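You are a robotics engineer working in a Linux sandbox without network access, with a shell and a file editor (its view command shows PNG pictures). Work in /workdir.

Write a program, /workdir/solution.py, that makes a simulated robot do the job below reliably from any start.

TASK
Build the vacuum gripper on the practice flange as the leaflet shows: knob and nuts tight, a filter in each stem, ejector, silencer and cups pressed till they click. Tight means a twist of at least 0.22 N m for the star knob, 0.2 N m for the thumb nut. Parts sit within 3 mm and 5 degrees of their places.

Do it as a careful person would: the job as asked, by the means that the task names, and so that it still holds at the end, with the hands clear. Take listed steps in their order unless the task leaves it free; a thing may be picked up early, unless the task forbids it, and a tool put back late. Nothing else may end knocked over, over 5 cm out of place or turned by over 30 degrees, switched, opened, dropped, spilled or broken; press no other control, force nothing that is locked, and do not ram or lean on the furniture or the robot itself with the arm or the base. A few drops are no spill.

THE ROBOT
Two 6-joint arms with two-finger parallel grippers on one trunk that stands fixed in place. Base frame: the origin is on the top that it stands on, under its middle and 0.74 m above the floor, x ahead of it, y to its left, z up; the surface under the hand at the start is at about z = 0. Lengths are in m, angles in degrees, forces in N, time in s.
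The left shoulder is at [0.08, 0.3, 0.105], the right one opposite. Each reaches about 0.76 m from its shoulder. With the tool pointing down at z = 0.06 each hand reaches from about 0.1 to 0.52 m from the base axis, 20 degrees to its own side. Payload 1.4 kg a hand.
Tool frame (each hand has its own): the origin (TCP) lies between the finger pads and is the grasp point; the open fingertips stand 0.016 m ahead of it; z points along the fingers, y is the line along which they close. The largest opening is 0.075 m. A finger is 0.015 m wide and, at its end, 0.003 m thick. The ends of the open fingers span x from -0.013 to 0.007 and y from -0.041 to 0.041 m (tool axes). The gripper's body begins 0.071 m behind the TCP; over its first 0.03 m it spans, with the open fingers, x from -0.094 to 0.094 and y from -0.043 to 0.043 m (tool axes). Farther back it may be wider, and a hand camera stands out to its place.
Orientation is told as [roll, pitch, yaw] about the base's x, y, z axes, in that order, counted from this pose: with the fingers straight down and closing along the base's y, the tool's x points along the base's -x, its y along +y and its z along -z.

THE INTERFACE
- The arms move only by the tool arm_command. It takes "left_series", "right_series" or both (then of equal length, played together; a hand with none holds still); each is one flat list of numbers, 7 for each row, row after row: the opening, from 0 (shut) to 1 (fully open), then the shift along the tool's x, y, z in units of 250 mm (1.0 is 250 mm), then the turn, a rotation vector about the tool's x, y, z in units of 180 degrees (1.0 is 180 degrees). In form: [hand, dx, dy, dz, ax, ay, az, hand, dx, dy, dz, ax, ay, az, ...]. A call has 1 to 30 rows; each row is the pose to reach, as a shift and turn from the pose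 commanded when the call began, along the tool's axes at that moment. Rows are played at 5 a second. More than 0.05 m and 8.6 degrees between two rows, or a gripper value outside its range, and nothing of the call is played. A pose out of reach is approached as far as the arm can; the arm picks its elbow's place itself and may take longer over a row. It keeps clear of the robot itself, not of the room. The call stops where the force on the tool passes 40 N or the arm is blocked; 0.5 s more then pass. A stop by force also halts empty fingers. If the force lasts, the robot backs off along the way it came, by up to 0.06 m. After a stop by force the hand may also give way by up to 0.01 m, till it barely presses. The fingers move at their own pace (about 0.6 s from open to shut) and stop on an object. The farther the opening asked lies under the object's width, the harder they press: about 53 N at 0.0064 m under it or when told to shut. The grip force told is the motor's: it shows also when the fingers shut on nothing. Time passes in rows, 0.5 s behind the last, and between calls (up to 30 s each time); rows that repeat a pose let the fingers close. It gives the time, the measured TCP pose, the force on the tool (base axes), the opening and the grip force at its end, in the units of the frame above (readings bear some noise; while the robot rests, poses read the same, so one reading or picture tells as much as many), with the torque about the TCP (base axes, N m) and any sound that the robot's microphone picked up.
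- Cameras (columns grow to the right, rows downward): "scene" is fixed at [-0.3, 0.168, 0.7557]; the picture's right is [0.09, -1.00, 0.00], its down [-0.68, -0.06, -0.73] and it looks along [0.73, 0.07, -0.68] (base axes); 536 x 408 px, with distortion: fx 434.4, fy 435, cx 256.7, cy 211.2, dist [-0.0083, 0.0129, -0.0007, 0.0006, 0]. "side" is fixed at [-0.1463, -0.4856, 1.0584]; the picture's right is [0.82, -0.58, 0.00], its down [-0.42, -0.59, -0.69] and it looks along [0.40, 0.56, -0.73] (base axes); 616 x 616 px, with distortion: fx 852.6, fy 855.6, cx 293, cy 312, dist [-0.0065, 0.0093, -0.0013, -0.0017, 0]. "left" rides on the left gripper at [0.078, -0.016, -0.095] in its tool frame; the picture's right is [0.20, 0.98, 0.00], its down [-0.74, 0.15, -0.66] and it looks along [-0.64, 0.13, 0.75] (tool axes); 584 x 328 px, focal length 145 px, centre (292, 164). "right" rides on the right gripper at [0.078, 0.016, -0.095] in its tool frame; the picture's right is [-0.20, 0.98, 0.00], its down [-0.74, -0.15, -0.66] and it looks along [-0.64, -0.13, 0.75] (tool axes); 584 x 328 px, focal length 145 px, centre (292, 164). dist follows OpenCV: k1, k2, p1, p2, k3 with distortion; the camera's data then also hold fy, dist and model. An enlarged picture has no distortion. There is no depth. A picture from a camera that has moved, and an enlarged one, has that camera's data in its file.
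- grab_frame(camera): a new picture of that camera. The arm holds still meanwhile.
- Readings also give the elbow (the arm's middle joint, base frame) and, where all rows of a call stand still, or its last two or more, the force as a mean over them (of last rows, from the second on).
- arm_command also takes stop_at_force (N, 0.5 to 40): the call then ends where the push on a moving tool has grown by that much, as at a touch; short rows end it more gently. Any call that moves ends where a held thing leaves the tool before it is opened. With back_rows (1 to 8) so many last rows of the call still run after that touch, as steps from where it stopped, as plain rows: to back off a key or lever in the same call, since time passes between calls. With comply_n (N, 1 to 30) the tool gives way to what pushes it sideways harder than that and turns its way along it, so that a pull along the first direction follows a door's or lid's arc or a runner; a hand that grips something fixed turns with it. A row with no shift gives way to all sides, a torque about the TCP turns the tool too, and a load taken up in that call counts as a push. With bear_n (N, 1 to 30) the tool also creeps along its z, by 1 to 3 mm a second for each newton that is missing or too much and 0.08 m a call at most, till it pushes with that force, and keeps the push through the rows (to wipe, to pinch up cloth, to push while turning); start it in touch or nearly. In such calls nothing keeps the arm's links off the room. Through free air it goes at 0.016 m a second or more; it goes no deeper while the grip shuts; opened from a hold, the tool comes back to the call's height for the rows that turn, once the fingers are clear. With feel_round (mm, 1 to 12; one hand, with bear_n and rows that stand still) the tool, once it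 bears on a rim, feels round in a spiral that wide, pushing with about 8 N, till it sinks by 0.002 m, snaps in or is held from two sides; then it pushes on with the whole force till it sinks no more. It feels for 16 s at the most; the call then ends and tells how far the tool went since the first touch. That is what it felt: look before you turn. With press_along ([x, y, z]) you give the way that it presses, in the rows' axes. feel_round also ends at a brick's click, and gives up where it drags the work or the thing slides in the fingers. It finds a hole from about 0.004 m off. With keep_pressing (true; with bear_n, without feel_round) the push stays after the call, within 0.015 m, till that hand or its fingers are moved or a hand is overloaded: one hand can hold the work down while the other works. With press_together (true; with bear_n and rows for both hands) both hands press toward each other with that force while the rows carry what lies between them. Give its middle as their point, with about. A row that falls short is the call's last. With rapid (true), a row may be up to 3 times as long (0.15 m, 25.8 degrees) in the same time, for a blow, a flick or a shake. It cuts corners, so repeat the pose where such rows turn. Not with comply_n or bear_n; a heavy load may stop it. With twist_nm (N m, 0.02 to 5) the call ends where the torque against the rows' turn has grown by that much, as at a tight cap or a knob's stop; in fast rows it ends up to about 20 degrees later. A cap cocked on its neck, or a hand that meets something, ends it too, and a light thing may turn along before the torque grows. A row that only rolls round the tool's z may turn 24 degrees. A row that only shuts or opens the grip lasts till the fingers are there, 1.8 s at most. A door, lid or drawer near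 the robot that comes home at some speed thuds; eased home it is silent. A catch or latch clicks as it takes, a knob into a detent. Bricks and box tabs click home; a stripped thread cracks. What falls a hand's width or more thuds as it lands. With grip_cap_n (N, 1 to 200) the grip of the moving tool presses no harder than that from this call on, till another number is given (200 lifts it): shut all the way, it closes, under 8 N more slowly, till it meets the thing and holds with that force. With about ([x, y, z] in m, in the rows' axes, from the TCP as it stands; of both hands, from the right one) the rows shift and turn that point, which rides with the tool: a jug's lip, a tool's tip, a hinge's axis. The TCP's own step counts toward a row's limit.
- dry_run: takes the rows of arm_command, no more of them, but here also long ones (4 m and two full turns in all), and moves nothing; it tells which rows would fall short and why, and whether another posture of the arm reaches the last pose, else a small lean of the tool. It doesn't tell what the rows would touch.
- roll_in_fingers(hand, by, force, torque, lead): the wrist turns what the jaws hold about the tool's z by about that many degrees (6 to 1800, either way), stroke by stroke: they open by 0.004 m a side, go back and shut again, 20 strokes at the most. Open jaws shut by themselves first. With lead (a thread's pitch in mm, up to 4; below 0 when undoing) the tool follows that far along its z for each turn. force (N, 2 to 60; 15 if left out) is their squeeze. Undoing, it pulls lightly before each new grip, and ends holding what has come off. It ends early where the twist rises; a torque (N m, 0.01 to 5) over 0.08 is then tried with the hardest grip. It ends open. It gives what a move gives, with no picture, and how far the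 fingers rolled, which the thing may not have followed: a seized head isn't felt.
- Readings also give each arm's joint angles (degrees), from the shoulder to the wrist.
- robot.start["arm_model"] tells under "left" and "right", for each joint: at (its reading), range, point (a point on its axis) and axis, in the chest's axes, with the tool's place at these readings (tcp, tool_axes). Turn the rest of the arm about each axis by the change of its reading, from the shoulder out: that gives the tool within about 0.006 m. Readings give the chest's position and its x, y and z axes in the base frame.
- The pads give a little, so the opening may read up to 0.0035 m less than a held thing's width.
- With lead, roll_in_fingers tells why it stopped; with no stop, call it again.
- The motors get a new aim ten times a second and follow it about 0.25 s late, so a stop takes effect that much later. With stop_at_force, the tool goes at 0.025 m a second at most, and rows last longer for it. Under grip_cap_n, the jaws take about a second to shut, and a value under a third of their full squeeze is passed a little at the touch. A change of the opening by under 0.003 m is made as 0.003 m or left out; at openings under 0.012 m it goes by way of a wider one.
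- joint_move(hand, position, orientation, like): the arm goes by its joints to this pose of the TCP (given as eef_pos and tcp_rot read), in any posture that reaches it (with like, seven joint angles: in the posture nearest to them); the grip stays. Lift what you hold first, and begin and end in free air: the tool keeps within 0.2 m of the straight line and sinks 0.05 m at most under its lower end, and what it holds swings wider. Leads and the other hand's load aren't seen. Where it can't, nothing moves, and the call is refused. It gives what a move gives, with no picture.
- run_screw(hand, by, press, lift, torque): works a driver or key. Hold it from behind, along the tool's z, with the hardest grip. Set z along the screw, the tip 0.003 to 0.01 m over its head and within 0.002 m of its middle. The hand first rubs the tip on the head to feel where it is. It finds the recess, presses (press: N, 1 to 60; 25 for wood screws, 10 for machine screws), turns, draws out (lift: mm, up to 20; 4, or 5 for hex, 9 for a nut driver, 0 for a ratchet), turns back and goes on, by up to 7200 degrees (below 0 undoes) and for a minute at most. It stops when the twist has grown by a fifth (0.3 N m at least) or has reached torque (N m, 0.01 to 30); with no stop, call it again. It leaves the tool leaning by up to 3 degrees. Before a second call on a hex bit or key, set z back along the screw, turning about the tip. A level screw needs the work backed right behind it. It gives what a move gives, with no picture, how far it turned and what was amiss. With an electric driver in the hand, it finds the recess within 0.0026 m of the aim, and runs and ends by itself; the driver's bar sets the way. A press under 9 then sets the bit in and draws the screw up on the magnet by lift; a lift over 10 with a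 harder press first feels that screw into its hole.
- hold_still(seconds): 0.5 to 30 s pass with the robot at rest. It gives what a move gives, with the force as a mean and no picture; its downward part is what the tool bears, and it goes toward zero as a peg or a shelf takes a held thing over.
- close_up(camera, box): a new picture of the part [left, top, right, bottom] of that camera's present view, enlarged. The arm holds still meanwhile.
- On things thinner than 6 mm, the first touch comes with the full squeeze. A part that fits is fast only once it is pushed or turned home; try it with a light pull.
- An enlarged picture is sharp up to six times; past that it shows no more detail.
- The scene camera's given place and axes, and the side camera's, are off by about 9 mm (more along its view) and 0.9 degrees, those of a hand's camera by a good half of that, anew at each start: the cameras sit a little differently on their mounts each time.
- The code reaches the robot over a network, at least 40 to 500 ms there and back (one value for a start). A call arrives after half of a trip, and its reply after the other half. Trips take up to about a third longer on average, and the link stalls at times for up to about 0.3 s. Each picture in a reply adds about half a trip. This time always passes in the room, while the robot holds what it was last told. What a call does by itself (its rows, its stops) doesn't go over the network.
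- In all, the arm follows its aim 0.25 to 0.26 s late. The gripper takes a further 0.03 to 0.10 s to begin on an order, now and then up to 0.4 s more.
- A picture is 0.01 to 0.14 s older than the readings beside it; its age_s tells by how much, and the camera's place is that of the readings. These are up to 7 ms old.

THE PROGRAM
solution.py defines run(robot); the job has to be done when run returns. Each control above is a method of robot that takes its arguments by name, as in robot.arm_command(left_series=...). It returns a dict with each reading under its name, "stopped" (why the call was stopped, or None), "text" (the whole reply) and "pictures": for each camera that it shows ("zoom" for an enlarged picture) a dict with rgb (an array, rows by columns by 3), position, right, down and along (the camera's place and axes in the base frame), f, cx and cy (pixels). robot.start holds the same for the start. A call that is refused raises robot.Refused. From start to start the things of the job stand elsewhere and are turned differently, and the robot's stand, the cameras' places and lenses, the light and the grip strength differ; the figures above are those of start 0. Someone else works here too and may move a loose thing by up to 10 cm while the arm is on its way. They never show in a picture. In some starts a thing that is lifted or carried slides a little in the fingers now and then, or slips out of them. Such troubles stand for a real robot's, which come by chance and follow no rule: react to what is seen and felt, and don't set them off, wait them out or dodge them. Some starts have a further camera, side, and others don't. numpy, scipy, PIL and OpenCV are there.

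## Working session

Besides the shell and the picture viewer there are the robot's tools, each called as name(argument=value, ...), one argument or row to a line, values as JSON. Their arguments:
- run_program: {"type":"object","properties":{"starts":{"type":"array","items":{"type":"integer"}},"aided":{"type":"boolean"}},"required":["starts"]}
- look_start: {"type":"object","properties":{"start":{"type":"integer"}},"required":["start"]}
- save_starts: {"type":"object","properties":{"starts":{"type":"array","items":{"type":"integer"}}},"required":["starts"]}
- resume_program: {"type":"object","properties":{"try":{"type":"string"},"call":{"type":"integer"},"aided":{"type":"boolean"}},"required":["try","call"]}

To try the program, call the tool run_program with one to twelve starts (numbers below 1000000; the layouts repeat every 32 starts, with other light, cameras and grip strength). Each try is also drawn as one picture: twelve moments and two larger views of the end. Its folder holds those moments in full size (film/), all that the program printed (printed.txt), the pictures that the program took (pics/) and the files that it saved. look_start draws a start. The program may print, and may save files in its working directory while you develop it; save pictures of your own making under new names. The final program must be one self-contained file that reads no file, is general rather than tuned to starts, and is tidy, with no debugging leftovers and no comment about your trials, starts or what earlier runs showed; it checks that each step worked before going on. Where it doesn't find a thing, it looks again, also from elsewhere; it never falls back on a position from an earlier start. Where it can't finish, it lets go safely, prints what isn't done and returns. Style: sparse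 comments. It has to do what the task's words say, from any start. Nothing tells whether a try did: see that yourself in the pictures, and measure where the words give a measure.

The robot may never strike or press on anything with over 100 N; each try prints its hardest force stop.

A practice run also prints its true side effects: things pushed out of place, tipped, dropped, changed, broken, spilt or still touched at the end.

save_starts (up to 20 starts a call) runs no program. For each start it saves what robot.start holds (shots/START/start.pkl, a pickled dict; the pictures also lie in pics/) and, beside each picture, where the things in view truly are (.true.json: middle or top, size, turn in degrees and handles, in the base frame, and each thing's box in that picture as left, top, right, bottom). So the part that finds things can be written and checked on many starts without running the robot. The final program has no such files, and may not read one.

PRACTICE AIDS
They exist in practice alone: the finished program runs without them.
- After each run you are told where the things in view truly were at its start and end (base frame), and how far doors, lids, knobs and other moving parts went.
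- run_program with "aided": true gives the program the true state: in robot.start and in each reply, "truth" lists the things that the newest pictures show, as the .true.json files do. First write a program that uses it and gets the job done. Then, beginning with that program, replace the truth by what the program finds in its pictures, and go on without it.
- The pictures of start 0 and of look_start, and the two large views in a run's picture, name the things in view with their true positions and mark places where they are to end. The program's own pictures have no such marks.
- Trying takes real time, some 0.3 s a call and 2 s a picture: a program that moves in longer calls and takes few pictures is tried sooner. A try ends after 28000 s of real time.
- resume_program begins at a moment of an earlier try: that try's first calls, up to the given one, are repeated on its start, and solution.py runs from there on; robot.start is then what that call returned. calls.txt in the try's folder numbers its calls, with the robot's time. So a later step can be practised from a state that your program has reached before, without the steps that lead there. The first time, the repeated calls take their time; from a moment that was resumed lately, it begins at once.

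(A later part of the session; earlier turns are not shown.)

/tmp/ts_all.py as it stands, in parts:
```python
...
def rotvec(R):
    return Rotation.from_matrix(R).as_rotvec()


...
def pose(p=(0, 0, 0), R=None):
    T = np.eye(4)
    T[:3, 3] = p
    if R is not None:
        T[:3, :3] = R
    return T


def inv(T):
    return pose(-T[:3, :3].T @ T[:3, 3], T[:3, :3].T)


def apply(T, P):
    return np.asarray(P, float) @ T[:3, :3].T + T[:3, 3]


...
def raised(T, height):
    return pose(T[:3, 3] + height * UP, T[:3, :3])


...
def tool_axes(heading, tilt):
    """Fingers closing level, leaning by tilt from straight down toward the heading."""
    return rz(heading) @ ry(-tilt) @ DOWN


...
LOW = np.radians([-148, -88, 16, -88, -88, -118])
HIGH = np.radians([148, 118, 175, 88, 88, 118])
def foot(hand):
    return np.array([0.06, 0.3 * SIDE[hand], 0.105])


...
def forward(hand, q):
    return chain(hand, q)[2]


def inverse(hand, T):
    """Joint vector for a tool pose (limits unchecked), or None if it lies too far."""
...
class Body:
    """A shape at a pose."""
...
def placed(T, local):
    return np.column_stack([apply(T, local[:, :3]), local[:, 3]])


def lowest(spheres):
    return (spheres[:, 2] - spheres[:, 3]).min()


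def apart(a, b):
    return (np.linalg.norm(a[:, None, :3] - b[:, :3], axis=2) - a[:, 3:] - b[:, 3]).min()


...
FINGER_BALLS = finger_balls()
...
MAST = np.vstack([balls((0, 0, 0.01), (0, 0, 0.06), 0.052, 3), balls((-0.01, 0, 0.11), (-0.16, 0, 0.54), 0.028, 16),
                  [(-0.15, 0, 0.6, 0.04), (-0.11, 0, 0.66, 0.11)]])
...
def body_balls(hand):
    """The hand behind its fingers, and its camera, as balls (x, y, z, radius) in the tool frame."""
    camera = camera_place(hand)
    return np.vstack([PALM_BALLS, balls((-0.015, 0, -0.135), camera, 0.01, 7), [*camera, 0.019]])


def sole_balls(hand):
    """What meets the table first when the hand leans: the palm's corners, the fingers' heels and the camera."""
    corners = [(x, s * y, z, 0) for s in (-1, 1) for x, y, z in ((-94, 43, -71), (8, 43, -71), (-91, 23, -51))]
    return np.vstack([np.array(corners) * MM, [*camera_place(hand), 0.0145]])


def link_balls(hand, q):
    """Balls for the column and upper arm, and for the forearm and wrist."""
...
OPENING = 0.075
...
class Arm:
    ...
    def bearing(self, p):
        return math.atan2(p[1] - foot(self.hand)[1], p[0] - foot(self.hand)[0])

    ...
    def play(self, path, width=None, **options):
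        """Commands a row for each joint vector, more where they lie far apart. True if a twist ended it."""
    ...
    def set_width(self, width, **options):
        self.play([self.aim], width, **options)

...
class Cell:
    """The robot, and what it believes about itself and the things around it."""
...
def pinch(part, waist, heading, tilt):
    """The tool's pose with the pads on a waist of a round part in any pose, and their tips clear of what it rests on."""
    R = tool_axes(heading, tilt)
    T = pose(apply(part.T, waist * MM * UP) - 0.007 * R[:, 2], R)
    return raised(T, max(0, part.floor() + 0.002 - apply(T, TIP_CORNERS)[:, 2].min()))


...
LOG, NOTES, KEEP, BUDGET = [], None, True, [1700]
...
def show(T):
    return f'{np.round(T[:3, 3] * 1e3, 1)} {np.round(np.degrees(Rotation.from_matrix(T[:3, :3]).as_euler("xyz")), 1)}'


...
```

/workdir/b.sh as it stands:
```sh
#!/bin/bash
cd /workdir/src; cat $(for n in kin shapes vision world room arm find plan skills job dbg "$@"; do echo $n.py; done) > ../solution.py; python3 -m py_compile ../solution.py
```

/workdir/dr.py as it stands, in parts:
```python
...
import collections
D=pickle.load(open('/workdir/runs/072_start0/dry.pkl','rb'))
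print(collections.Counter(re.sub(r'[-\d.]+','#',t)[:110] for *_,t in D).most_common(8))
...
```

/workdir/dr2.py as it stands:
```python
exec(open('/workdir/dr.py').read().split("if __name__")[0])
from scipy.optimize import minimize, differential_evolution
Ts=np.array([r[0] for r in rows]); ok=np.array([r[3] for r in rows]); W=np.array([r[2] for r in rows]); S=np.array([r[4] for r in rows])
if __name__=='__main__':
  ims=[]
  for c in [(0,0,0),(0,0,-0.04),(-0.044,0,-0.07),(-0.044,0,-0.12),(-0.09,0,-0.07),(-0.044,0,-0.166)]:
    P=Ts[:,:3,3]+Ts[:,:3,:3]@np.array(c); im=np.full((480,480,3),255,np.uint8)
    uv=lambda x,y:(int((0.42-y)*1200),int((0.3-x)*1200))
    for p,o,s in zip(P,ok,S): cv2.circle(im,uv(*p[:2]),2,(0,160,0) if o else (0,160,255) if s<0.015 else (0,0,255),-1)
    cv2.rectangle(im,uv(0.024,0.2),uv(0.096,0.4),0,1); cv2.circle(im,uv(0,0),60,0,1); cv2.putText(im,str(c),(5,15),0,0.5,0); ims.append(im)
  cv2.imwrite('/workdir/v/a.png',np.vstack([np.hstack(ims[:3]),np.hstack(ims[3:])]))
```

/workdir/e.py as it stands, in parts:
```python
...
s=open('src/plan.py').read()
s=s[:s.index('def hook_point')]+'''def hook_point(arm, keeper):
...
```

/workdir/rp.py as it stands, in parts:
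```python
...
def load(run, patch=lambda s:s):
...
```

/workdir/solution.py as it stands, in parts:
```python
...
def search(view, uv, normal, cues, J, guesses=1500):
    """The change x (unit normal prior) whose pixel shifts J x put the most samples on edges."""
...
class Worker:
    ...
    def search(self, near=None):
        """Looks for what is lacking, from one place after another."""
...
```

View /workdir/v/a.png

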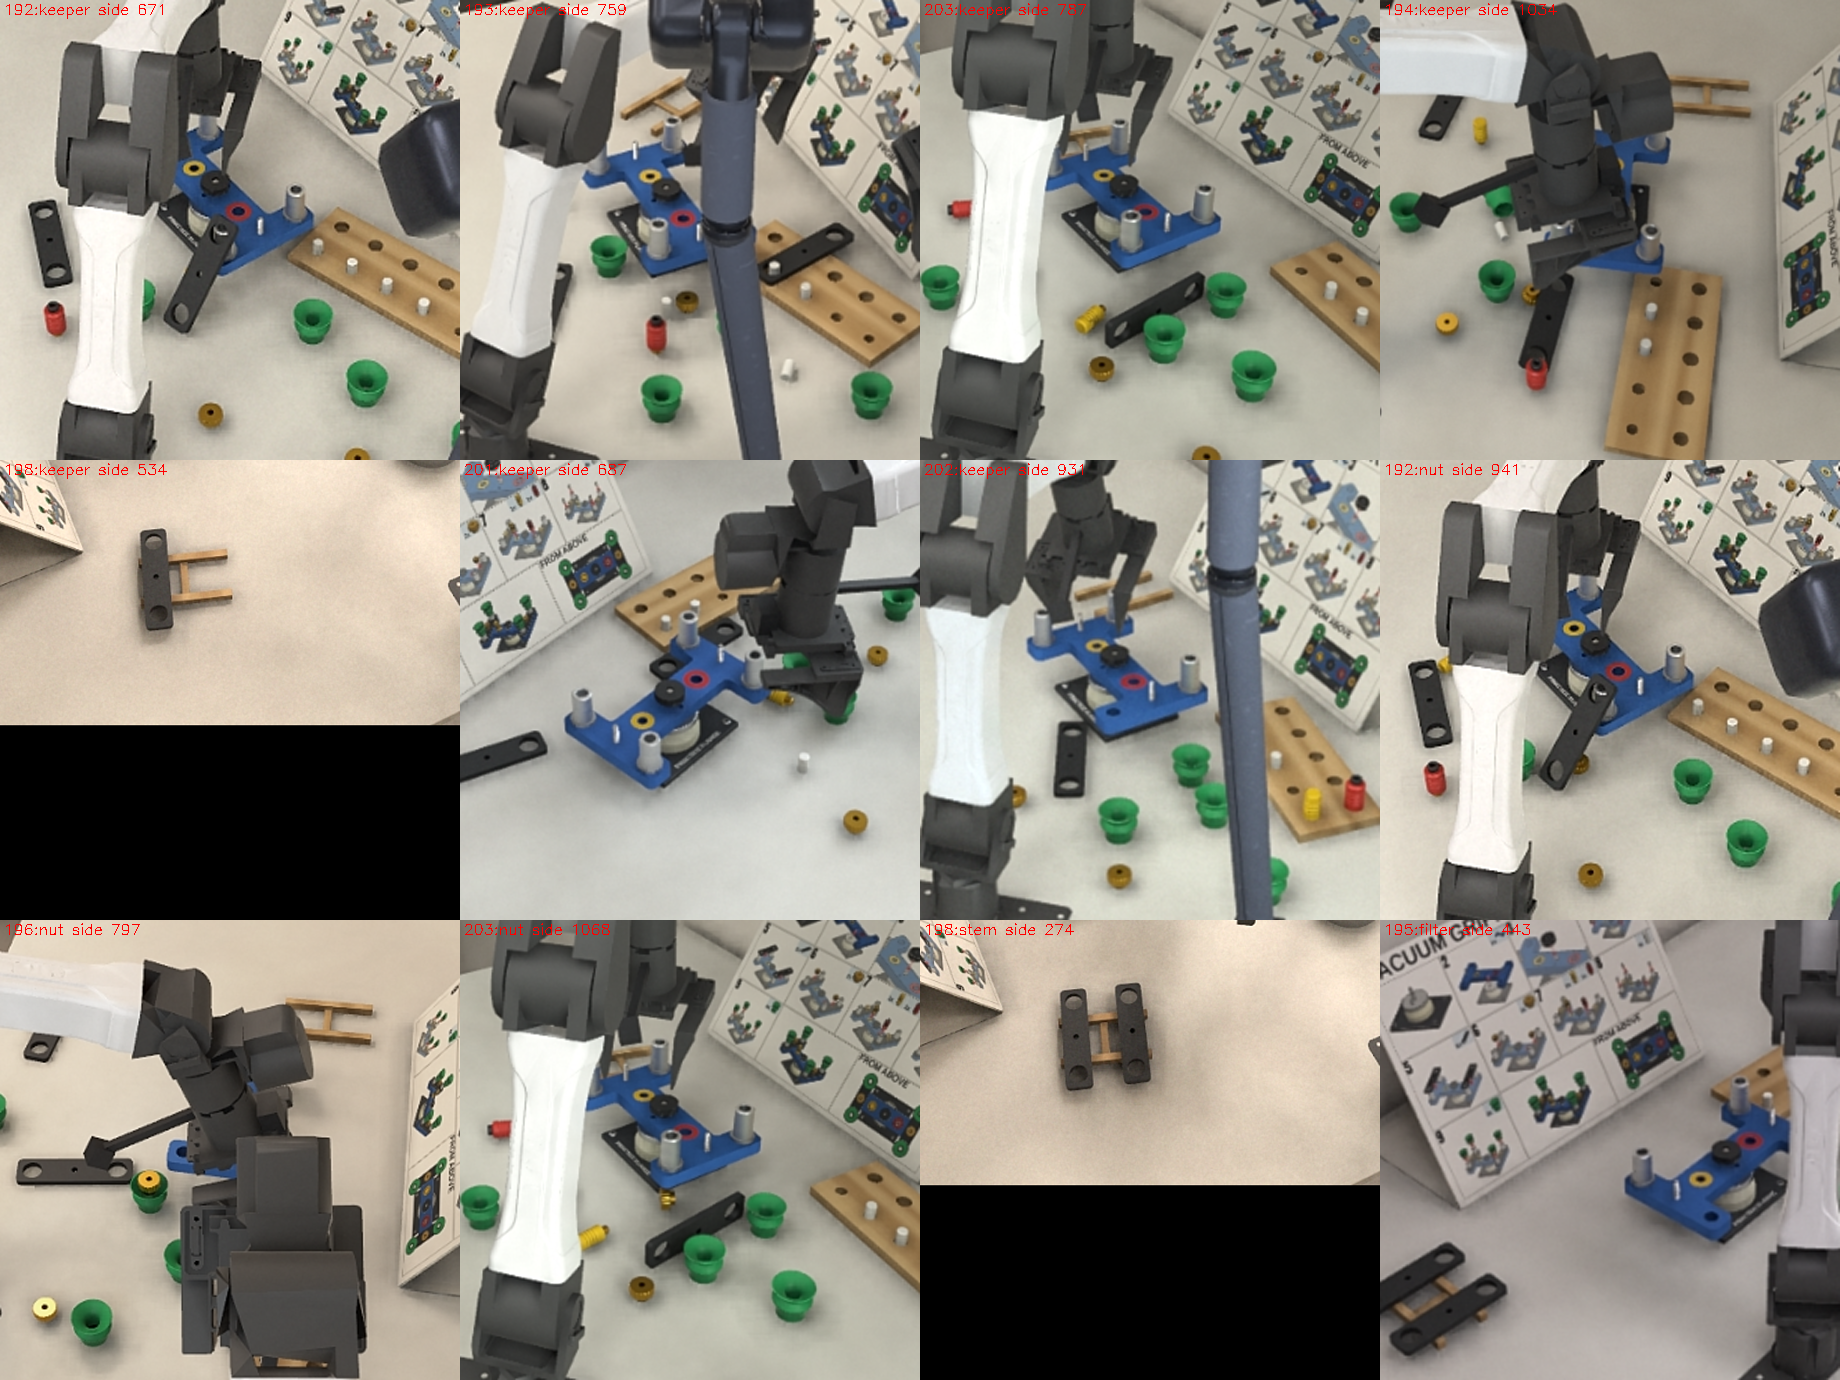

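```bash
cd /workdir && for r in 202 201 198 194; do echo "=== $r"; sed -n '/DROPPED keeper/,/RESULT keeper/p' runs/070_start$r/notes.txt | grep -v "candidate\|route\|   look\|stroke \|guess\|patch\|loosened\|slid\|  at \|leaflet\|drawn" | cut -c1-200 | head -32; done
```

```text
=== 202
[898 1087] DROPPED keeper [0.33 0.28 0.12] at [ 0.07 -0.1 ]
[904 1092] found keeper left [328.4 277.5   1.4] [  0.5   1.3 105.5]
[976 1174] gone nut [239.1 313.4  -0.1] [0. 0. 0.]
[990 1184]   overlook 1 0.96 0.96 [278.6 316.2  88. ] [-180.     5.  -175.8]
[993 1199] found stray nut [239.1 313.7  -0.4] [0. 0. 0.]
[1023 1232] gone cup [328.9 137.1  -0. ] [0. 0. 0.]
[1039 1243]   overlook 1 0.98 0.98 [311.9 147.4  97.4] [180.    5.  148.8]
[1042 1263] found stray cup [329.1 137.1  -0.1] [0. 0. 0.]
[1058 1272] ===== keeper 6 real 3060 cpu 510
[1058 1272] drag [328.5 277.6  -0. ] [ -0.1   0.1 105.5] -> [261.1 268.2   0. ] [ 0.   0.  95.1] [-22.  28. -92.] 18
[1076 1318] found keeper left [258.7 273.2   1.3] [  0.3  -0.4 101.1]
[1132 1378] gone nut [238.7 313.5  -0.3] [0. 0. 0.]
[1145 1388]   overlook 1 0.96 0.96 [278.2 316.2  88. ] [ 180.     5.  -175.7]
[1148 1402] found stray nut [238.9 313.4  -0.5] [0. 0. 0.]
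[1159 1416] RESULT keeper too long
=== 201
[521 918] DROPPED keeper [0.42 0.13 0.12] at [0.12 0.07]
[527 923] found keeper left [406.6 115.7   1. ] [  0.3   0.2 129.2]
[527 923] ===== keeper 6 real 1311 cpu 177
[541 978] found keeper right [406.5 113.7   2.1] [  0.5  -0.1 129.3]
[541 978] TROUBLE no keeper can be brought to its place
[567 1052] found keeper right [406.4 113.9   2.4] [  0.5  -0.  129.4]
[567 1052] TROUBLE no keeper can be brought to its place
[593 1129] found keeper right [406.6 114.    2.1] [  0.5  -0.  129.3]
[593 1129] TROUBLE no keeper can be brought to its place
[596 1134] RESULT keeper no keeper can be brought to its place
=== 198
[516 693] DROPPED keeper [ 0.37 -0.38  0.11] at [0.12 0.08]
[524 699] found keeper side [ 376.  -346.     7.4] [-0.3  0.6 92.3]
[524 699] ===== keeper 6 real 1166 cpu 165
[528 732] found keeper side [ 376.1 -345.9    7.5] [-0.4  0.6 92.4]
[528 732] TROUBLE no keeper can be brought to its place
[535 768] found keeper side [ 376.1 -346.     7.4] [-0.3  0.6 92.4]
[535 768] TROUBLE no keeper can be brought to its place
[542 804] found keeper side [ 376.  -346.1    7.2] [-0.3  0.6 92.3]
[542 804] TROUBLE no keeper can be brought to its place
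[545 810] RESULT keeper no keeper can be brought to its place
=== 194
[975 1534] DROPPED keeper [0.31 0.22 0.12] at [ 0.13 -0.08]
[1008 1561] found keeper left [302.4 186.2   5.9] [  0.1  -1.  128.8]
[1008 1561] ===== keeper 6 real 2985 cpu 439
[1008 1561] set aside cup [334.  169.1   0.2] [ 0.  -0.3  0. ] -> [261.8 407.9   0. ] [ 0.   0.  28.1] 0.71
[1014 1580] take cup [-0.07  0.25 -0.14] [-0.3  1.  -0.3]
[1015 1582] took cup 0.0369 [-3.9  0.  25.2] [168.3   7.9 123.6]
[1018 1586] lifted [-5.2 -0.3 26.9] [168.9   8.4 123.6] [ 1.2  0.3 -0.7]
[1025 1600] drag [302.5 186.5   4.9] [  0.2  -0.9 128.8] -> [258.2 189.6   0. ] [ 0.   0.  79.1] [  0.  28. -60.] 18
[1059 1642] found keeper left [302.6 186.3   4.4] [  0.2   0.5 128.8]
[1059 1642] TROUBLE the keeper was not where it had been
[1062 1648] drag [302.6 186.3   4.4] [  0.2   0.5 128.8] -> [258.2 189.5   0. ] [ 0.   0.  79.1] [  0.  28. -60.] 18
[1081 1678] found keeper left [302.5 186.5   4.9] [  0.1   0.1 128.8]
[1081 1678] TROUBLE the keeper was not where it had been
[1084 1684] drag [302.5 186.5   4.9] [  0.1   0.1 128.8] -> [258.  189.6   0. ] [ 0.   0.  79.1] [  0.  28. -60.] 18
[1118 1727] found keeper left [302.5 186.5   5. ] [  0.1   0.1 128.8]
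[1118 1727] TROUBLE the keeper was not where it had been
[1121 1733] RESULT keeper the keeper was not where it had been
```

```bash
cd /workdir && cat > dr4.py <<'E'
__name__='x'; exec(open('/workdir/dr2.py').read())
def seg(P,L=0.058,h=0.023): d=P-[0.06,0.3,h]; d[...,1]=np.maximum(np.abs(d[...,1])-L,0); return np.linalg.norm(d,axis=-1)
for hand,p in (('left',(0.03,0.19)),('left',(0.088,0.168)),('left',(0.125,0.28)),('right',(0.03,0.19))):
  print(hand,p)
  for tilt in (range(-54,10,9) if hand=='left' else range(20,80,8)):
    row=''
    for slew in range(-105,106,15):
        part=Body('nut',pose([*p,0])); bearing=math.atan2(p[1]-foot(hand)[1],p[0]-0.06)
        T=pinch(part,12,bearing+math.radians(slew),math.radians(tilt)); q=inverse(hand,T)
        if q is None or (q<LOW).any() or (q>HIGH).any(): row+='      j%d   '%(np.argmax((q<LOW)|(q>HIGH)) if q is not None else 9); continue
        row+='%4.0f/%3.0f/%2.0f'%((seg(apply(T,[-0.034,0,-0.042]))-0.107)*1e3,min(seg(apply(T,[0.011,s*0.031,-0.019]))-0.059 for s in (1,-1))*1e3,lowest(placed(T,sole_balls(hand)))*1e3)
    print('%4d'%tilt,row)
E
python3 dr4.py | tail -36
```

```text
left (0.03, 0.19)
 -54       j0         j0         j0      4/  0/-28   9/  9/-28  12/ 16/-28  13/ 23/-28  12/ 16/-28   9/  9/-28   4/  1/-28  -3/ -8/-28 -11/-16/-28 -22/-24/-28 -33/-29/-28 -46/-30/-28
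 -45       j0         j0         j0      3/ -3/-11   8/  5/-11  11/ 13/-11  12/ 20/-11  11/ 13/-11   8/  6/-11   3/ -2/-11  -4/-11/-11 -13/-18/-11 -23/-24/-11 -34/-28/-11 -47/-27/-11
 -36       j0         j0     -6/-14/ 5   1/ -6/ 5   6/  2/ 5   9/  9/ 5  10/ 16/ 5   9/  9/ 5   6/  2/ 5   1/ -6/ 5  -6/-14/ 5 -14/-20/ 5 -24/-25/ 5 -35/-26/ 5 -48/-23/ 5
 -27       j0         j0     -8/-17/22  -2/-10/22   3/ -2/22   6/  5/22   7/ 12/22   6/  5/22   3/ -2/22  -1/-10/22  -8/-17/22 -16/-22/22 -25/-25/22 -36/-24/22 -48/-20/22
 -18       j0    -18/-24/39 -10/-20/39  -5/-14/39  -0/ -7/39   2/  1/39   3/  8/39   3/  1/39  -0/ -6/39  -4/-14/39 -10/-20/39 -18/-24/39 -26/-25/39 -36/-22/39 -46/-17/39
  -9  -28/-25/55 -20/-26/55 -13/-24/55  -8/-18/55  -4/-11/55  -2/ -3/55  -1/  5/55  -2/ -3/55  -4/-11/55  -8/-18/55 -13/-24/55 -20/-26/55 -27/-25/55 -36/-20/55 -45/-14/55
   0  -28/-24/70 -22/-28/70 -16/-27/70 -12/-22/70  -8/-15/70  -6/ -7/70  -6/  1/70  -6/ -7/70  -8/-15/70 -12/-22/70 -16/-27/70 -22/-28/70 -28/-25/70 -35/-18/70 -42/-11/70
   9  -29/-24/84 -24/-29/84 -20/-30/84 -16/-27/84 -13/-20/84 -12/-12/84 -11/ -3/84 -12/-11/84 -13/-20/84 -16/-26/84 -19/-30/84 -24/-29/84 -29/-24/84 -34/-16/84 -39/ -8/84
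left (0.088, 0.168)
 -54  -29/-12/-28 -15/-10/-28  -2/ -4/-28   8/  3/-28  17/ 12/-28  24/ 21/-28  29/ 29/-28  32/ 37/-28  32/ 38/-28  30/ 30/-28  25/ 22/-28  19/ 13/-28  10/  5/-28  -0/ -3/-28 -13/ -9/-28
 -45  -30/-10/-11 -16/ -9/-11  -3/ -5/-11   7/  1/-11  16/  9/-11  23/ 17/-11  28/ 25/-11  30/ 33/-11  31/ 34/-11  29/ 27/-11  24/ 19/-11  18/ 10/-11   9/  2/-11  -2/ -4/-11 -14/ -9/-11
 -36  -30/ -8/ 5 -17/ -9/ 5  -5/ -6/ 5   6/ -1/ 5  15/  6/ 5  21/ 13/ 5  26/ 22/ 5  28/ 29/ 5  29/ 30/ 5  26/ 23/ 5  22/ 15/ 5  16/  7/ 5   7/ -0/ 5  -3/ -6/ 5 -15/ -9/ 5
 -27  -30/ -5/22 -17/ -8/22  -6/ -7/22   4/ -4/22  12/  2/22  19/ 10/22  23/ 17/22  25/ 25/22  26/ 26/22  24/ 19/22  20/ 11/22  14/  3/22   6/ -3/22  -4/ -7/22 -15/ -8/22
 -18  -29/ -3/39 -18/ -7/39  -7/ -8/39   2/ -6/39  10/ -1/39  15/  5/39  20/ 13/39  22/ 21/39  22/ 22/39  20/ 14/39  16/  7/39  11/ -0/39   3/ -5/39  -6/ -8/39 -16/ -7/39
  -9  -27/ -0/55 -18/ -6/55  -9/ -9/55  -0/ -8/55   6/ -5/55  12/  1/55  15/  9/55  17/ 17/55  17/ 18/55  16/ 10/55  12/  2/55   7/ -4/55   1/ -8/55  -7/ -9/55 -16/ -6/55
   0  -25/  2/70 -17/ -4/70 -10/ -9/70  -3/-10/70   3/ -8/70   7/ -3/70  10/  4/70  12/ 12/70  12/ 14/70  11/  6/70   8/ -2/70   4/ -8/70  -2/-10/70  -9/ -9/70 -16/ -5/70
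   9  -23/  5/84 -17/ -3/84 -11/ -9/84  -6/-12/84  -1/-11/84   2/ -7/84   5/ -0/84   6/  8/84   6/ 10/84   5/  1/84   3/ -6/84  -1/-11/84  -5/-12/84 -10/-10/84 -16/ -4/84
left (0.125, 0.28)
 -54  -70/-25/-28 -55/-25/-28 -40/-23/-28 -26/-19/-28 -12/-13/-28  -1/ -5/-28   9/  3/-28  15/ 12/-28  18/ 21/-28  17/ 14/-28  11/  6/-28   2/ -3/-28 -10/-11/-28 -24/-17/-28 -39/-22/-28
 -45  -71/-23/-11 -56/-23/-11 -41/-22/-11 -27/-19/-11 -14/-14/-11  -2/ -7/-11   8/  0/-11  14/  9/-11  17/ 17/-11  15/ 11/-11  10/  3/-11   1/ -5/-11 -11/-12/-11 -25/-18/-11 -40/-21/-11
 -36  -70/-20/ 5 -55/-22/ 5 -41/-21/ 5 -27/-19/ 5 -14/-15/ 5  -3/-10/ 5   6/ -3/ 5  12/  5/ 5  15/ 13/ 5  13/  7/ 5   8/ -0/ 5  -0/ -8/ 5 -12/-14/ 5 -25/-18/ 5 -39/-21/ 5
 -27  -66/-18/22 -53/-20/22 -40/-21/22 -27/-20/22 -15/-17/22  -5/-12/22   4/ -6/22   9/  1/22  12/  9/22  10/  3/22   6/ -4/22  -2/-10/22 -12/-16/22 -25/-19/22 -38/-21/22
 -18  -60/-15/39 -50/-19/39 -38/-21/39 -27/-21/39 -16/-19/39  -6/-15/39   1/ -9/39   6/ -3/39   8/  5/39   7/ -1/39   3/ -8/39  -4/-14/39 -13/-18/39 -24/-20/39 -36/-21/39
  -9  -53/-14/55 -45/-18/55 -36/-21/55 -26/-22/55 -17/-21/55  -9/-18/55  -2/-13/55   2/ -7/55   4/  0/55   3/ -5/55  -1/-12/55  -7/-17/55 -14/-20/55 -23/-22/55 -33/-21/55
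   0  -47/-12/70 -40/-18/70 -33/-21/70 -25/-23/70 -18/-23/70 -11/-21/70  -6/-17/70  -2/-11/70  -1/ -4/70  -2/ -9/70  -5/-16/70  -9/-20/70 -16/-23/70 -23/-24/70 -31/-22/70
   9  -40/-11/84 -35/-17/84 -30/-22/84 -24/-25/84 -19/-26/84 -14/-24/84 -10/-21/84  -8/-15/84  -7/ -8/84  -7/-14/84  -9/-20/84 -13/-24/84 -17/-26/84 -23/-25/84 -28/-23/84
right (0.03, 0.19)
  20       j3    -36/ -2/67 -39/  6/67 -41/ 15/67 -42/ 22/67 -42/ 25/67 -42/ 19/67 -40/ 11/67 -38/  2/67 -35/ -7/67 -32/-16/67 -29/-25/67 -26/-31/67 -23/-34/67      j3   
  28       j9    -33/ -0/51 -34/  9/51 -35/ 17/51 -35/ 24/51 -35/ 28/51 -35/ 21/51 -34/ 13/51 -33/  5/51 -32/ -5/51 -31/-15/51 -29/-24/51 -28/-32/51 -27/-36/51      j9   
  36       j9    -29/  1/34 -29/ 11/34 -29/ 19/34 -29/ 26/34 -29/ 30/34 -29/ 23/34 -29/ 15/34 -29/  7/34 -29/ -3/34 -30/-13/34 -30/-23/34 -30/-32/34 -30/-38/34      j9   
  44       j9         j3    -24/ 12/17 -23/ 21/17 -23/ 28/17 -23/ 31/17 -23/ 25/17 -24/ 17/17 -25/  8/17 -26/ -2/17 -28/-12/17 -30/-22/17 -32/-32/17      j3         j9   
  52       j9         j9    -20/ 14/-1 -18/ 22/-1 -17/ 29/-1 -17/ 32/-1 -17/ 26/-1 -19/ 18/-1 -21/ 10/-1 -23/ -0/-1 -27/-11/-1 -30/-21/-1 -34/-32/-1      j9         j9   
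  60       j9         j9    -15/ 15/-19 -13/ 23/-19 -12/ 30/-19 -11/ 33/-19 -12/ 27/-19 -14/ 19/-19 -17/ 11/-19 -21/  1/-19 -25/-10/-19 -30/-20/-19 -35/-31/-19      j9         j9   
  68       j9         j9    -11/ 16/-37  -9/ 24/-37  -7/ 31/-37  -6/ 34/-37  -7/ 28/-37 -10/ 20/-37 -13/ 11/-37 -18/  2/-37 -24/ -9/-37 -30/-19/-37 -37/-29/-37      j9         j9   
  76       j9         j9     -8/ 16/-54  -4/ 24/-54  -2/ 31/-54  -2/ 34/-54  -3/ 28/-54  -6/ 20/-54 -10/ 12/-54 -15/  2/-54 -22/ -8/-54 -29/-18/-54 -38/-28/-54      j9         j9   
```

```bash
cd /workdir && cat > src/q.py <<'E'


def main(robot):
    BUDGET[0] = 5000
    cell = Cell(robot); arm = cell.arms[0]; rng = np.random.default_rng(4); out = []
    arm.play([inverse('left', pose([0.2, 0.16, 0.16], tool_axes(-0.8, 0.1)))] * 2)
    def seg(P): d = P - [0.06, 0.3, 0.023]; d[1] = max(abs(d[1]) - 0.058, 0); return np.linalg.norm(d)
    for w in (0.0, 0.026, 0.037, 0.058):
        arm.set_width(w); n = len(out) + 350
        while len(out) < n:
            mast = len(out) % 4 == 0
            p = np.array([rng.uniform(-0.01, 0.15), rng.uniform(0.03, 0.16), rng.uniform(0.014, 0.035)] if mast else
                         [rng.uniform(0.0, 0.16), rng.uniform(0.15, 0.44), rng.uniform(0.014, 0.035)])
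            T = pose(p, tool_axes(arm.bearing(p) + rng.uniform(-1.6, 1.6), math.radians(rng.uniform(-40, 30))))
            qs = [inverse('left', raised(T, h)) for h in (0.045, 0)]
            if any(q is None or (q < LOW + 0.03).any() or (q > HIGH - 0.03).any() for q in qs): continue
            m = seg(apply(T, [-0.034, 0, -0.042])) - 0.107
            if mast:
                d = apart(np.vstack([placed(T, body_balls('left')), placed(T, FINGER_BALLS), link_balls('left', qs[1])[1]]), MAST)
                if m < 0.02 or not -0.005 < d < 0.06: continue
            elif not -0.006 < m < 0.022: continue
            series = []
            for q in (qs[0] - [0, 0.3, 0.3, 0, 0, 0], *qs):
                D = inv(arm.command) @ forward('left', q)
                series += [w / OPENING, *(D[:3, 3] / 0.25), *(rotvec(D[:3, :3]) / math.pi)]
            try:
                r = robot.dry_run(left_series=[round(float(v), 6) for v in series])
            except robot.Refused as e:
                r = {'text': 'REFUSED ' + str(e)}
            out.append((T, qs[1], w, r['text']))
    pickle.dump(out, open('dry.pkl', 'wb'))
E
./b.sh q
```

```text
(no output)
```

run_program(
  starts=[0],
  aided=true,
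)

```text
start 0: the program ran to its end; ended at 182 s after 1405 calls; force stops 0; side effects: none; picture: runs/073_start0/film.png
truly, at the start (base frame, m): gripper frame middle [0.612, 0.511, 0.02], turned -167.0 degrees; cup stem middle [0.458, 0.109, 0.029], turned -120.0 degrees; filter middle [0.414, 0.134, 0.016], turned -120.0 degrees; cup stem middle [0.434, 0.067, 0.029], turned -120.0 degrees; filter middle [0.39, 0.092, 0.016], turned -120.0 degrees; cup stem middle [0.41, 0.026, 0.029], turned -120.0 degrees; filter middle [0.367, 0.05, 0.016], turned -120.0 degrees; cup stem middle [0.386, -0.016, 0.029], turned -120.0 degrees; filter middle [0.343, 0.009, 0.016], turned -120.0 degrees; keeper plate middle [0.754, 0.437, 0.016], turned -47.0 degrees; keeper plate middle [0.803, 0.384, 0.016], turned -47.0 degrees; star knob middle [0.214, 0.264, 0.008], turned -124.0 degrees; suction cup middle [0.334, 0.231, 0.018], turned -146.0 degrees; suction cup middle [0.301, 0.128, 0.018], turned -155.0 degrees; suction cup middle [0.226, 0.064, 0.018], turned -155.0 degrees; suction cup middle [0.169, -0.046, 0.018], turned -143.0 degrees
truly, at the end (base frame, m): gripper frame middle [0.612, 0.511, 0.02], turned -167.0 degrees; cup stem middle [0.458, 0.109, 0.029], turned -120.0 degrees; filter middle [0.414, 0.134, 0.016], turned -120.0 degrees; cup stem middle [0.434, 0.067, 0.029], turned -120.0 degrees; filter middle [0.39, 0.092, 0.016], turned -120.0 degrees; cup stem middle [0.41, 0.026, 0.029], turned -120.0 degrees; filter middle [0.367, 0.05, 0.016], turned -120.0 degrees; cup stem middle [0.386, -0.016, 0.029], turned -120.0 degrees; filter middle [0.343, 0.009, 0.016], turned -120.0 degrees; keeper plate middle [0.754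, 0.437, 0.016], turned -47.0 degrees; keeper plate middle [0.803, 0.384, 0.016], turned -47.0 degrees; star knob middle [0.214, 0.264, 0.008], turned -124.0 degrees; suction cup middle [0.334, 0.231, 0.018], turned -146.0 degrees; suction cup middle [0.301, 0.128, 0.018], turned -155.0 degrees; suction cup middle [0.226, 0.064, 0.018], turned -155.0 degrees; suction cup middle [0.169, -0.046, 0.018], turned -143.0 degrees
calls 1405 real 200 cpu 7
```

```bash
cd /workdir && cp old/final_071.py solution.py && sed -i 's/072_start0/073_start0/' dr.py && python3 dr.py && cat > dr5.py <<'E'
__name__='x'; exec(open('/workdir/dr2.py').read())
print(collections.Counter((re.search(r'short: (row [\d, ]+)\(row \d: ([a-z ]+)',t) or [0,'ok',''])[1] for *_,t in D))
Q=np.array([r[1] for r in rows])
def seg(P,L=0.058,h=0.023): d=P-[0.06,0.3,h]; d[...,1]=np.maximum(np.abs(d[...,1])-L,0); return np.linalg.norm(d,axis=-1)
at=lambda c:Ts[:,:3,3]+(Ts[:,:3,:3]@np.broadcast_to(c,(len(Ts),3))[...,None])[...,0]
m=seg(at(np.array([-0.034,0,-0.042])))-0.107
mast=np.array([apart(np.vstack([placed(T,body_balls('left')),placed(T,FINGER_BALLS+[0,w/2,0,0]),placed(T,(FINGER_BALLS+[0,w/2,0,0])*[1,-1,1,1]),link_balls('left',q)[1]]),MAST) for T,q,w,*_ in rows])
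near=m<0.022
for w in np.unique(W):
    k=near&(W==w)&(mast>0.04)
    print('w',w,[('%d'%(a*1e3),'%d/%d'%((ok&k&(m>a)&(m<a+0.004)).sum(),(k&(m>a)&(m<a+0.004)).sum())) for a in np.arange(-0.006,0.022,0.004)])
k=~near
print('mast',[('%d'%(a*1e3),'%d/%d'%((ok&k&(mast>a)&(mast<a+0.006)).sum(),(k&(mast>a)&(mast<a+0.006)).sum())) for a in np.arange(-0.006,0.06,0.006)])
E
python3 dr5.py | tail -7
```

```text
[('every row is in reach', 624), ("left hand would fall short: row #, # (row #: the arm would meet the robot's body; short by # m and # degrees; ", 326), ("left hand would fall short: row # (row #: the arm would meet the robot's body; short by # m and # degrees; no ", 188), ('left hand would fall short: row #, #, # (row #: joint # at its end (# is at the shoulder); short by # m and # ', 173), ("left hand would fall short: row # (row #: the arm would meet the robot's body; short by # m and # degrees; ano", 28), ('left hand would fall short: row #, # (row #: joint # at its end (# is at the shoulder); short by # m and # deg', 22), ("left hand would fall short: row #, #, # (row #: the arm would meet the robot's body; short by # m and # degree", 17), ('left hand would fall short: row # (row #: joint # at its end (# is at the shoulder); short by # m and # degree', 16)]
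840 624
  tipplate ok pct 0,1,5,20: [ 4. 13. 17. 27.]  refused pct 50,80,95,100: [ 23.  38. 105. 151.]
 palmplate ok pct 0,1,5,20: [45. 63. 72. 80.]  refused pct 50,80,95,100: [ 84.  91. 117. 174.]
  camplate ok pct 0,1,5,20: [42. 54. 70. 95.]  refused pct 50,80,95,100: [112. 128. 138. 183.]
    tipcol ok pct 0,1,5,20: [12. 24. 35. 53.]  refused pct 50,80,95,100: [ 48.  68. 141. 201.]
   palmcol ok pct 0,1,5,20: [12. 20. 28. 45.]  refused pct 50,80,95,100: [ 48.  75. 130. 198.]
    camcol ok pct 0,1,5,20: [ 0.  8. 17. 39.]  refused pct 50,80,95,100: [ 30.  65. 119. 193.]
    palmup ok pct 0,1,5,20: [ 3. 11. 19. 36.]  refused pct 50,80,95,100: [ 38.  65. 118. 182.]
     camup ok pct 0,1,5,20: [-2.  1.  9. 28.]  refused pct 50,80,95,100: [ 20.  55. 105. 178.]
  palmheel ok pct 0,1,5,20: [10. 16. 22. 31.]  refused pct 50,80,95,100: [ 37.  49.  84. 153.]
   camheel ok pct 0,1,5,20: [-15.   7.  21.  43.]  refused pct 50,80,95,100: [ 51.  71.  94. 158.]
   tipheel ok pct 0,1,5,20: [ 0.  5.  9. 17.]  refused pct 50,80,95,100: [ 10.  27.  87. 146.]
       own ok pct 0,1,5,20: [-32. -17. -10.   2.]  refused pct 50,80,95,100: [-10.   9.  60. 114.]
840 624
Counter({'ok': 624, 'row 2, 3 ': 328, 'row 3 ': 216, 'row 1, 2, 3 ': 196, 'row 1 ': 15, 'row 1, 2 ': 11, 'row 1, 3 ': 9, 'row 2 ': 1})
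w 0.0 [('-6', '6/14'), ('-2', '15/17'), ('2', '13/19'), ('6', '12/18'), ('10', '25/26'), ('14', '20/23'), ('18', '14/15')]
w 0.026 [('-6', '2/8'), ('-2', '4/10'), ('2', '15/22'), ('6', '9/15'), ('10', '15/23'), ('14', '14/16'), ('18', '8/11')]
w 0.037 [('-6', '1/7'), ('-2', '7/15'), ('2', '6/19'), ('6', '9/13'), ('10', '12/17'), ('14', '11/15'), ('18', '14/19')]
w 0.058 [('-6', '0/10'), ('-2', '0/11'), ('2', '2/12'), ('6', '8/12'), ('10', '9/14'), ('14', '15/19'), ('18', '8/12')]
mast [('-6', '38/44'), ('0', '28/28'), ('6', '32/35'), ('12', '38/38'), ('18', '31/31'), ('24', '24/24'), ('30', '32/34'), ('36', '24/24'), ('42', '17/17'), ('48', '18/18'), ('54', '18/18')]
```

```bash
cd /workdir && cat > dr6.py <<'E'
import sys
sys.argv=['ts.py','065_start189','none']; exec(open('/workdir/ts.py').read())
from scipy.optimize import differential_evolution
S=[]
for run,h in (('073',0.045),('072',0.09)):
  for T,q,w,t in pickle.load(open(f'/workdir/runs/{run}_start0/dry.pkl','rb')):
    if run=='072': w=0.075
    U=raised(T,h)
    if 'every row' in t: S+=[(T,w,1),(U,w,1)]
    elif re.search(r'short: row 3 \(row 3: the arm would meet',t): S+=[(T,w,0),(U,w,1)]
    elif re.search(r'short: row 2, 3 \(row 2: the arm would meet',t) and float(re.search(r'short by ([\d.]+) m',t)[1])<0.05: S+=[(U,w,0)]
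S=[(T,w,o,inverse('left',T)) for T,w,o in S]
ok=np.array([s[2] for s in S],bool)
def hand(T,w):
    f=FINGER_BALLS+[0,w/2,0,0]; b=body_balls('left')
    return placed(T,np.vstack([f,f*[1,-1,1,1]])),placed(T,b[:-8]),placed(T,b[-8:])
H=[hand(T,w) for T,w,*_ in S]; UPP=[link_balls('left',s[3]) for s in S]
mast=np.array([apart(np.vstack([*h,u[1]]),MAST) for h,u in zip(H,UPP)])
up=np.array([[apart(x,u[0][5:]) for x in h] for h,u in zip(H,UPP)])
col=np.array([[apart(x,u[0][2:5]) for x in h] for h,u in zip(H,UPP)])
if __name__=='__main__':
  print(len(S),ok.sum())
  for name,v in (('up',up),('col',col)):
    for j,part in enumerate(('fingers','palm','cam')):
        print(name,part,[('%d'%(a*1e3),'%d/%d'%((ok&k).sum(),k.sum())) for a in np.arange(-0.012,0.04,0.006) for k in [(v[:,j]>a)&(v[:,j]<a+0.006)]])
E
python3 dr6.py
```

```text
4054 2934
up fingers [('-12', '0/9'), ('-6', '0/22'), ('0', '0/52'), ('6', '13/124'), ('12', '76/162'), ('18', '112/215'), ('24', '145/267'), ('30', '195/309'), ('36', '245/348')]
up palm [('-12', '0/3'), ('-6', '0/22'), ('0', '2/50'), ('6', '17/99'), ('12', '38/147'), ('18', '56/142'), ('24', '97/212'), ('30', '117/239'), ('36', '157/268')]
up cam [('-12', '2/71'), ('-6', '23/75'), ('0', '52/102'), ('6', '94/150'), ('12', '101/143'), ('18', '103/148'), ('24', '119/172'), ('30', '160/209'), ('36', '158/207')]
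col fingers [('-12', '0/1'), ('-6', '0/7'), ('0', '0/41'), ('6', '2/67'), ('12', '12/137'), ('18', '65/193'), ('24', '115/211'), ('30', '156/258'), ('36', '176/285')]
col palm [('-12', '0/0'), ('-6', '0/4'), ('0', '0/22'), ('6', '1/25'), ('12', '12/85'), ('18', '27/121'), ('24', '49/125'), ('30', '70/192'), ('36', '112/208')]
col cam [('-12', '1/21'), ('-6', '0/44'), ('0', '10/61'), ('6', '31/87'), ('12', '53/119'), ('18', '74/130'), ('24', '83/139'), ('30', '98/145'), ('36', '84/133')]
```

```bash
cd /workdir && cat > dr7.py <<'E'
__name__='x'; exec(open('/workdir/dr6.py').read())
keep=mast>0.015
Ts=np.array([s[0] for s in S])[keep]; W=np.array([s[1] for s in S])[keep]; ok=ok[keep]; up=up[keep]; col=col[keep]
G=[np.array([h[j] for h in H])[keep] for j in range(3)]
def seg(P,L,h): d=P-[0.06,0.3,h]; d[...,1]=np.maximum(np.abs(d[...,1])-L,0); return np.linalg.norm(d,axis=-1)
def terms(v):
    L,h,x,z,R,fx,fy,fz,fr,u0,u1,u2,c0,c1,c2=v
    at=lambda c:Ts[:,:3,3]+np.einsum('nij,nj->ni',Ts[:,:3,:3],np.broadcast_to(c,(len(Ts),3)))
    f=[seg(at(np.column_stack([fx+0*W,s*(fy+W/2),fz+0*W])),L,h)-fr for s in (1,-1)]
    return np.column_stack([seg(at(np.array([x,0,z])),L,h)-R,np.minimum(*f),up-[u0,u1,u2],col-[c0,c1,c2]])
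def loss(v): m=terms(v).min(1)*np.where(ok,1,-1); return np.mean(np.minimum(np.logaddexp(0,-m/0.002),4))
r=differential_evolution(loss,[(0.02,0.1),(-0.03,0.06),(-0.08,0.02),(-0.08,0),(0.05,0.15),(-0.08,0.02),(0,0.04),(-0.06,0.01),(0.02,0.1)]+[(-0.02,0.04)]*6,seed=1,maxiter=250,popsize=8,tol=1e-4)
t=terms(r.x); m=t.min(1); print((r.x*1e3).round(0),'loss %.3f'%r.fun,'acc %.3f'%((m>0)==ok).mean(),'refused pct',np.percentile(m[~ok]*1e3,[90,95,99,100]).round(0),'ok',np.percentile(m[ok]*1e3,[0,1,5,10]).round(0))
print(np.bincount(t[~ok].argmin(1)))
for k in np.where(~ok&(m>0.008))[0][:25]: print(show(Ts[k]),W[k],(t[k]*1e3).round(0))
E
OMP_NUM_THREADS=1 python3 dr7.py
```

```text
[ 71.  40. -75. -67. 109.  -2.   0. -11.  61.  11.   7.  -2.  19.  12.   8.] loss 0.135 acc 0.943 refused pct [ 1.  3. 10. 16.] ok [-14.  -3.   1.   4.]
[ 62 515  84  26 103  79   6 106]
[ 19.  112.8  78.2] [180.   27.5  77.4] 0.0 [97. 69. 94. 86. 10. 96. 90.  8.]
[159.3 273.5  21.1] [180.  -29.6 104.8] 0.0 [25. 41. 41. 30. 10. 31. 33. 13.]
[122.4 209.2  64.8] [-180.   -38.8  129.6] 0.037 [53. 12. 41. 72. 17. 32. 85. 64.]
[116.3 126.8  16. ] [180.   15.4  83.6] 0.058 [66. 42. 85. 76. 17. 82. 80. 16.]
[  2.1 152.4  19.9] [180.   29.3  -6.3] 0.058 [29. 10. 41. 40. 86. 36. 45. 81.]
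[ 79.3 167.9  18.2] [180.  -13.3  95.5] 0.058 [45. 10. 80. 75. 10. 62. 80.  9.]
[-10.9 193.8  20.4] [180.   12.5   0.9] 0.075 [39. 11. 14. 14. 27.  8. 19. 18.]
[159.6 179.9  19.4] [180.   -2.  131.5] 0.075 [81. 45. 93. 82. 11. 87. 87. 10.]
[153.2 185.8  16.6] [ 180.    27.2 -143.5] 0.075 [33. 10. 24. 33. 93. 20. 38. 92.]
[  1.1 146.7  14.1] [180.   24.4 117. ] 0.075 [32.  9. 47. 42. 70. 40. 47. 63.]
[135.4 142.9  17.3] [180.   28.5 132.7] 0.075 [56. 56. 73. 56. 25. 68. 60. 11.]
[146.5 173.8  15.3] [180.   -5.8 103.6] 0.075 [65. 25. 79. 76. 11. 72. 81. 11.]
[140.1 194.3  21.3] [180.  -15.3 125.1] 0.075 [63. 20. 82. 76. 10. 63. 81. 13.]
[120.9 140.8  34. ] [180.    4.5  99.9] 0.075 [76. 38. 91. 85. 11. 92. 90. 11.]
[127.  152.8  19.6] [180.   -2.8 108.5] 0.075 [72. 36. 96. 88. 14. 90. 93. 14.]
```

```bash
cd /workdir && cat > dr8.py <<'E'
__name__='x'; exec(open('/workdir/dr6.py').read())
keep=mast>0.015
ok=ok[keep]; up=up[keep]; col=col[keep]
G=[np.array([h[j] for h in H])[keep] for j in range(3)]
def heel(L,h,n): 
    B=np.array([[0.06,0.3+y,h] for y in np.linspace(-L,L,n)])
    return np.column_stack([(np.linalg.norm(g[:,:,None,:3]-B,axis=3)-g[:,:,3:]).min((1,2)) for g in G])
rest=np.minimum((up-[0.011,0.007,-0.002]).min(1),(col-[0.019,0.012,0.008]).min(1))
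k=rest>0.004
for L,h,n in [(0.06,0.03,2),(0.06,0.03,5),(0.07,0.04,5),(0.07,0.03,5),(0.075,0.04,5),(0.08,0.04,5),(0.075,0.05,5),(0.085,0.04,7)]:
    t=heel(L,h,n)[k]
    best=max(((((t[:,0]>a)&(t[:,1]>b)&(t[:,2]>c))==ok[k]).mean(),a,b,c) for a in np.arange(0.03,0.08,0.002) for b in np.arange(0.03,0.09,0.004) for c in np.arange(0.02,0.07,0.01))
    print(L,h,n,np.round(best,3),'refused pct',np.percentile(t[~ok[k],0],[80,90,95]).round(3),'ok',np.percentile(t[ok[k]],[1,5],axis=0).round(3).tolist())
E
OMP_NUM_THREADS=1 python3 dr8.py
```

```text
0.06 0.03 2 [0.96 0.06 0.06 0.03] refused pct [0.06 0.06 0.06] ok [[0.055, 0.07, 0.059], [0.06, 0.08, 0.086]]
0.06 0.03 5 [0.96 0.06 0.06 0.03] refused pct [0.06 0.06 0.06] ok [[0.055, 0.07, 0.059], [0.06, 0.08, 0.085]]
0.07 0.04 5 [0.97 0.05 0.05 0.02] refused pct [0.05 0.05 0.05] ok [[0.048, 0.059, 0.048], [0.052, 0.069, 0.073]]
0.07 0.03 5 [0.97 0.05 0.05 0.03] refused pct [0.05 0.05 0.05] ok [[0.05, 0.066, 0.056], [0.054, 0.075, 0.081]]
0.075 0.04 5 [0.97 0.04 0.04 0.02] refused pct [0.04 0.05 0.05] ok [[0.044, 0.057, 0.045], [0.049, 0.067, 0.072]]
0.08 0.04 5 [0.96 0.04 0.04 0.02] refused pct [0.04 0.04 0.05] ok [[0.041, 0.055, 0.044], [0.046, 0.064, 0.07]]
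0.075 0.05 5 [0.96 0.04 0.03 0.02] refused pct [0.04 0.05 0.05] ok [[0.041, 0.049, 0.038], [0.046, 0.061, 0.064]]
0.085 0.04 7 [0.96 0.04 0.04 0.02] refused pct [0.04 0.04 0.05] ok [[0.037, 0.053, 0.043], [0.043, 0.062, 0.069]]
```

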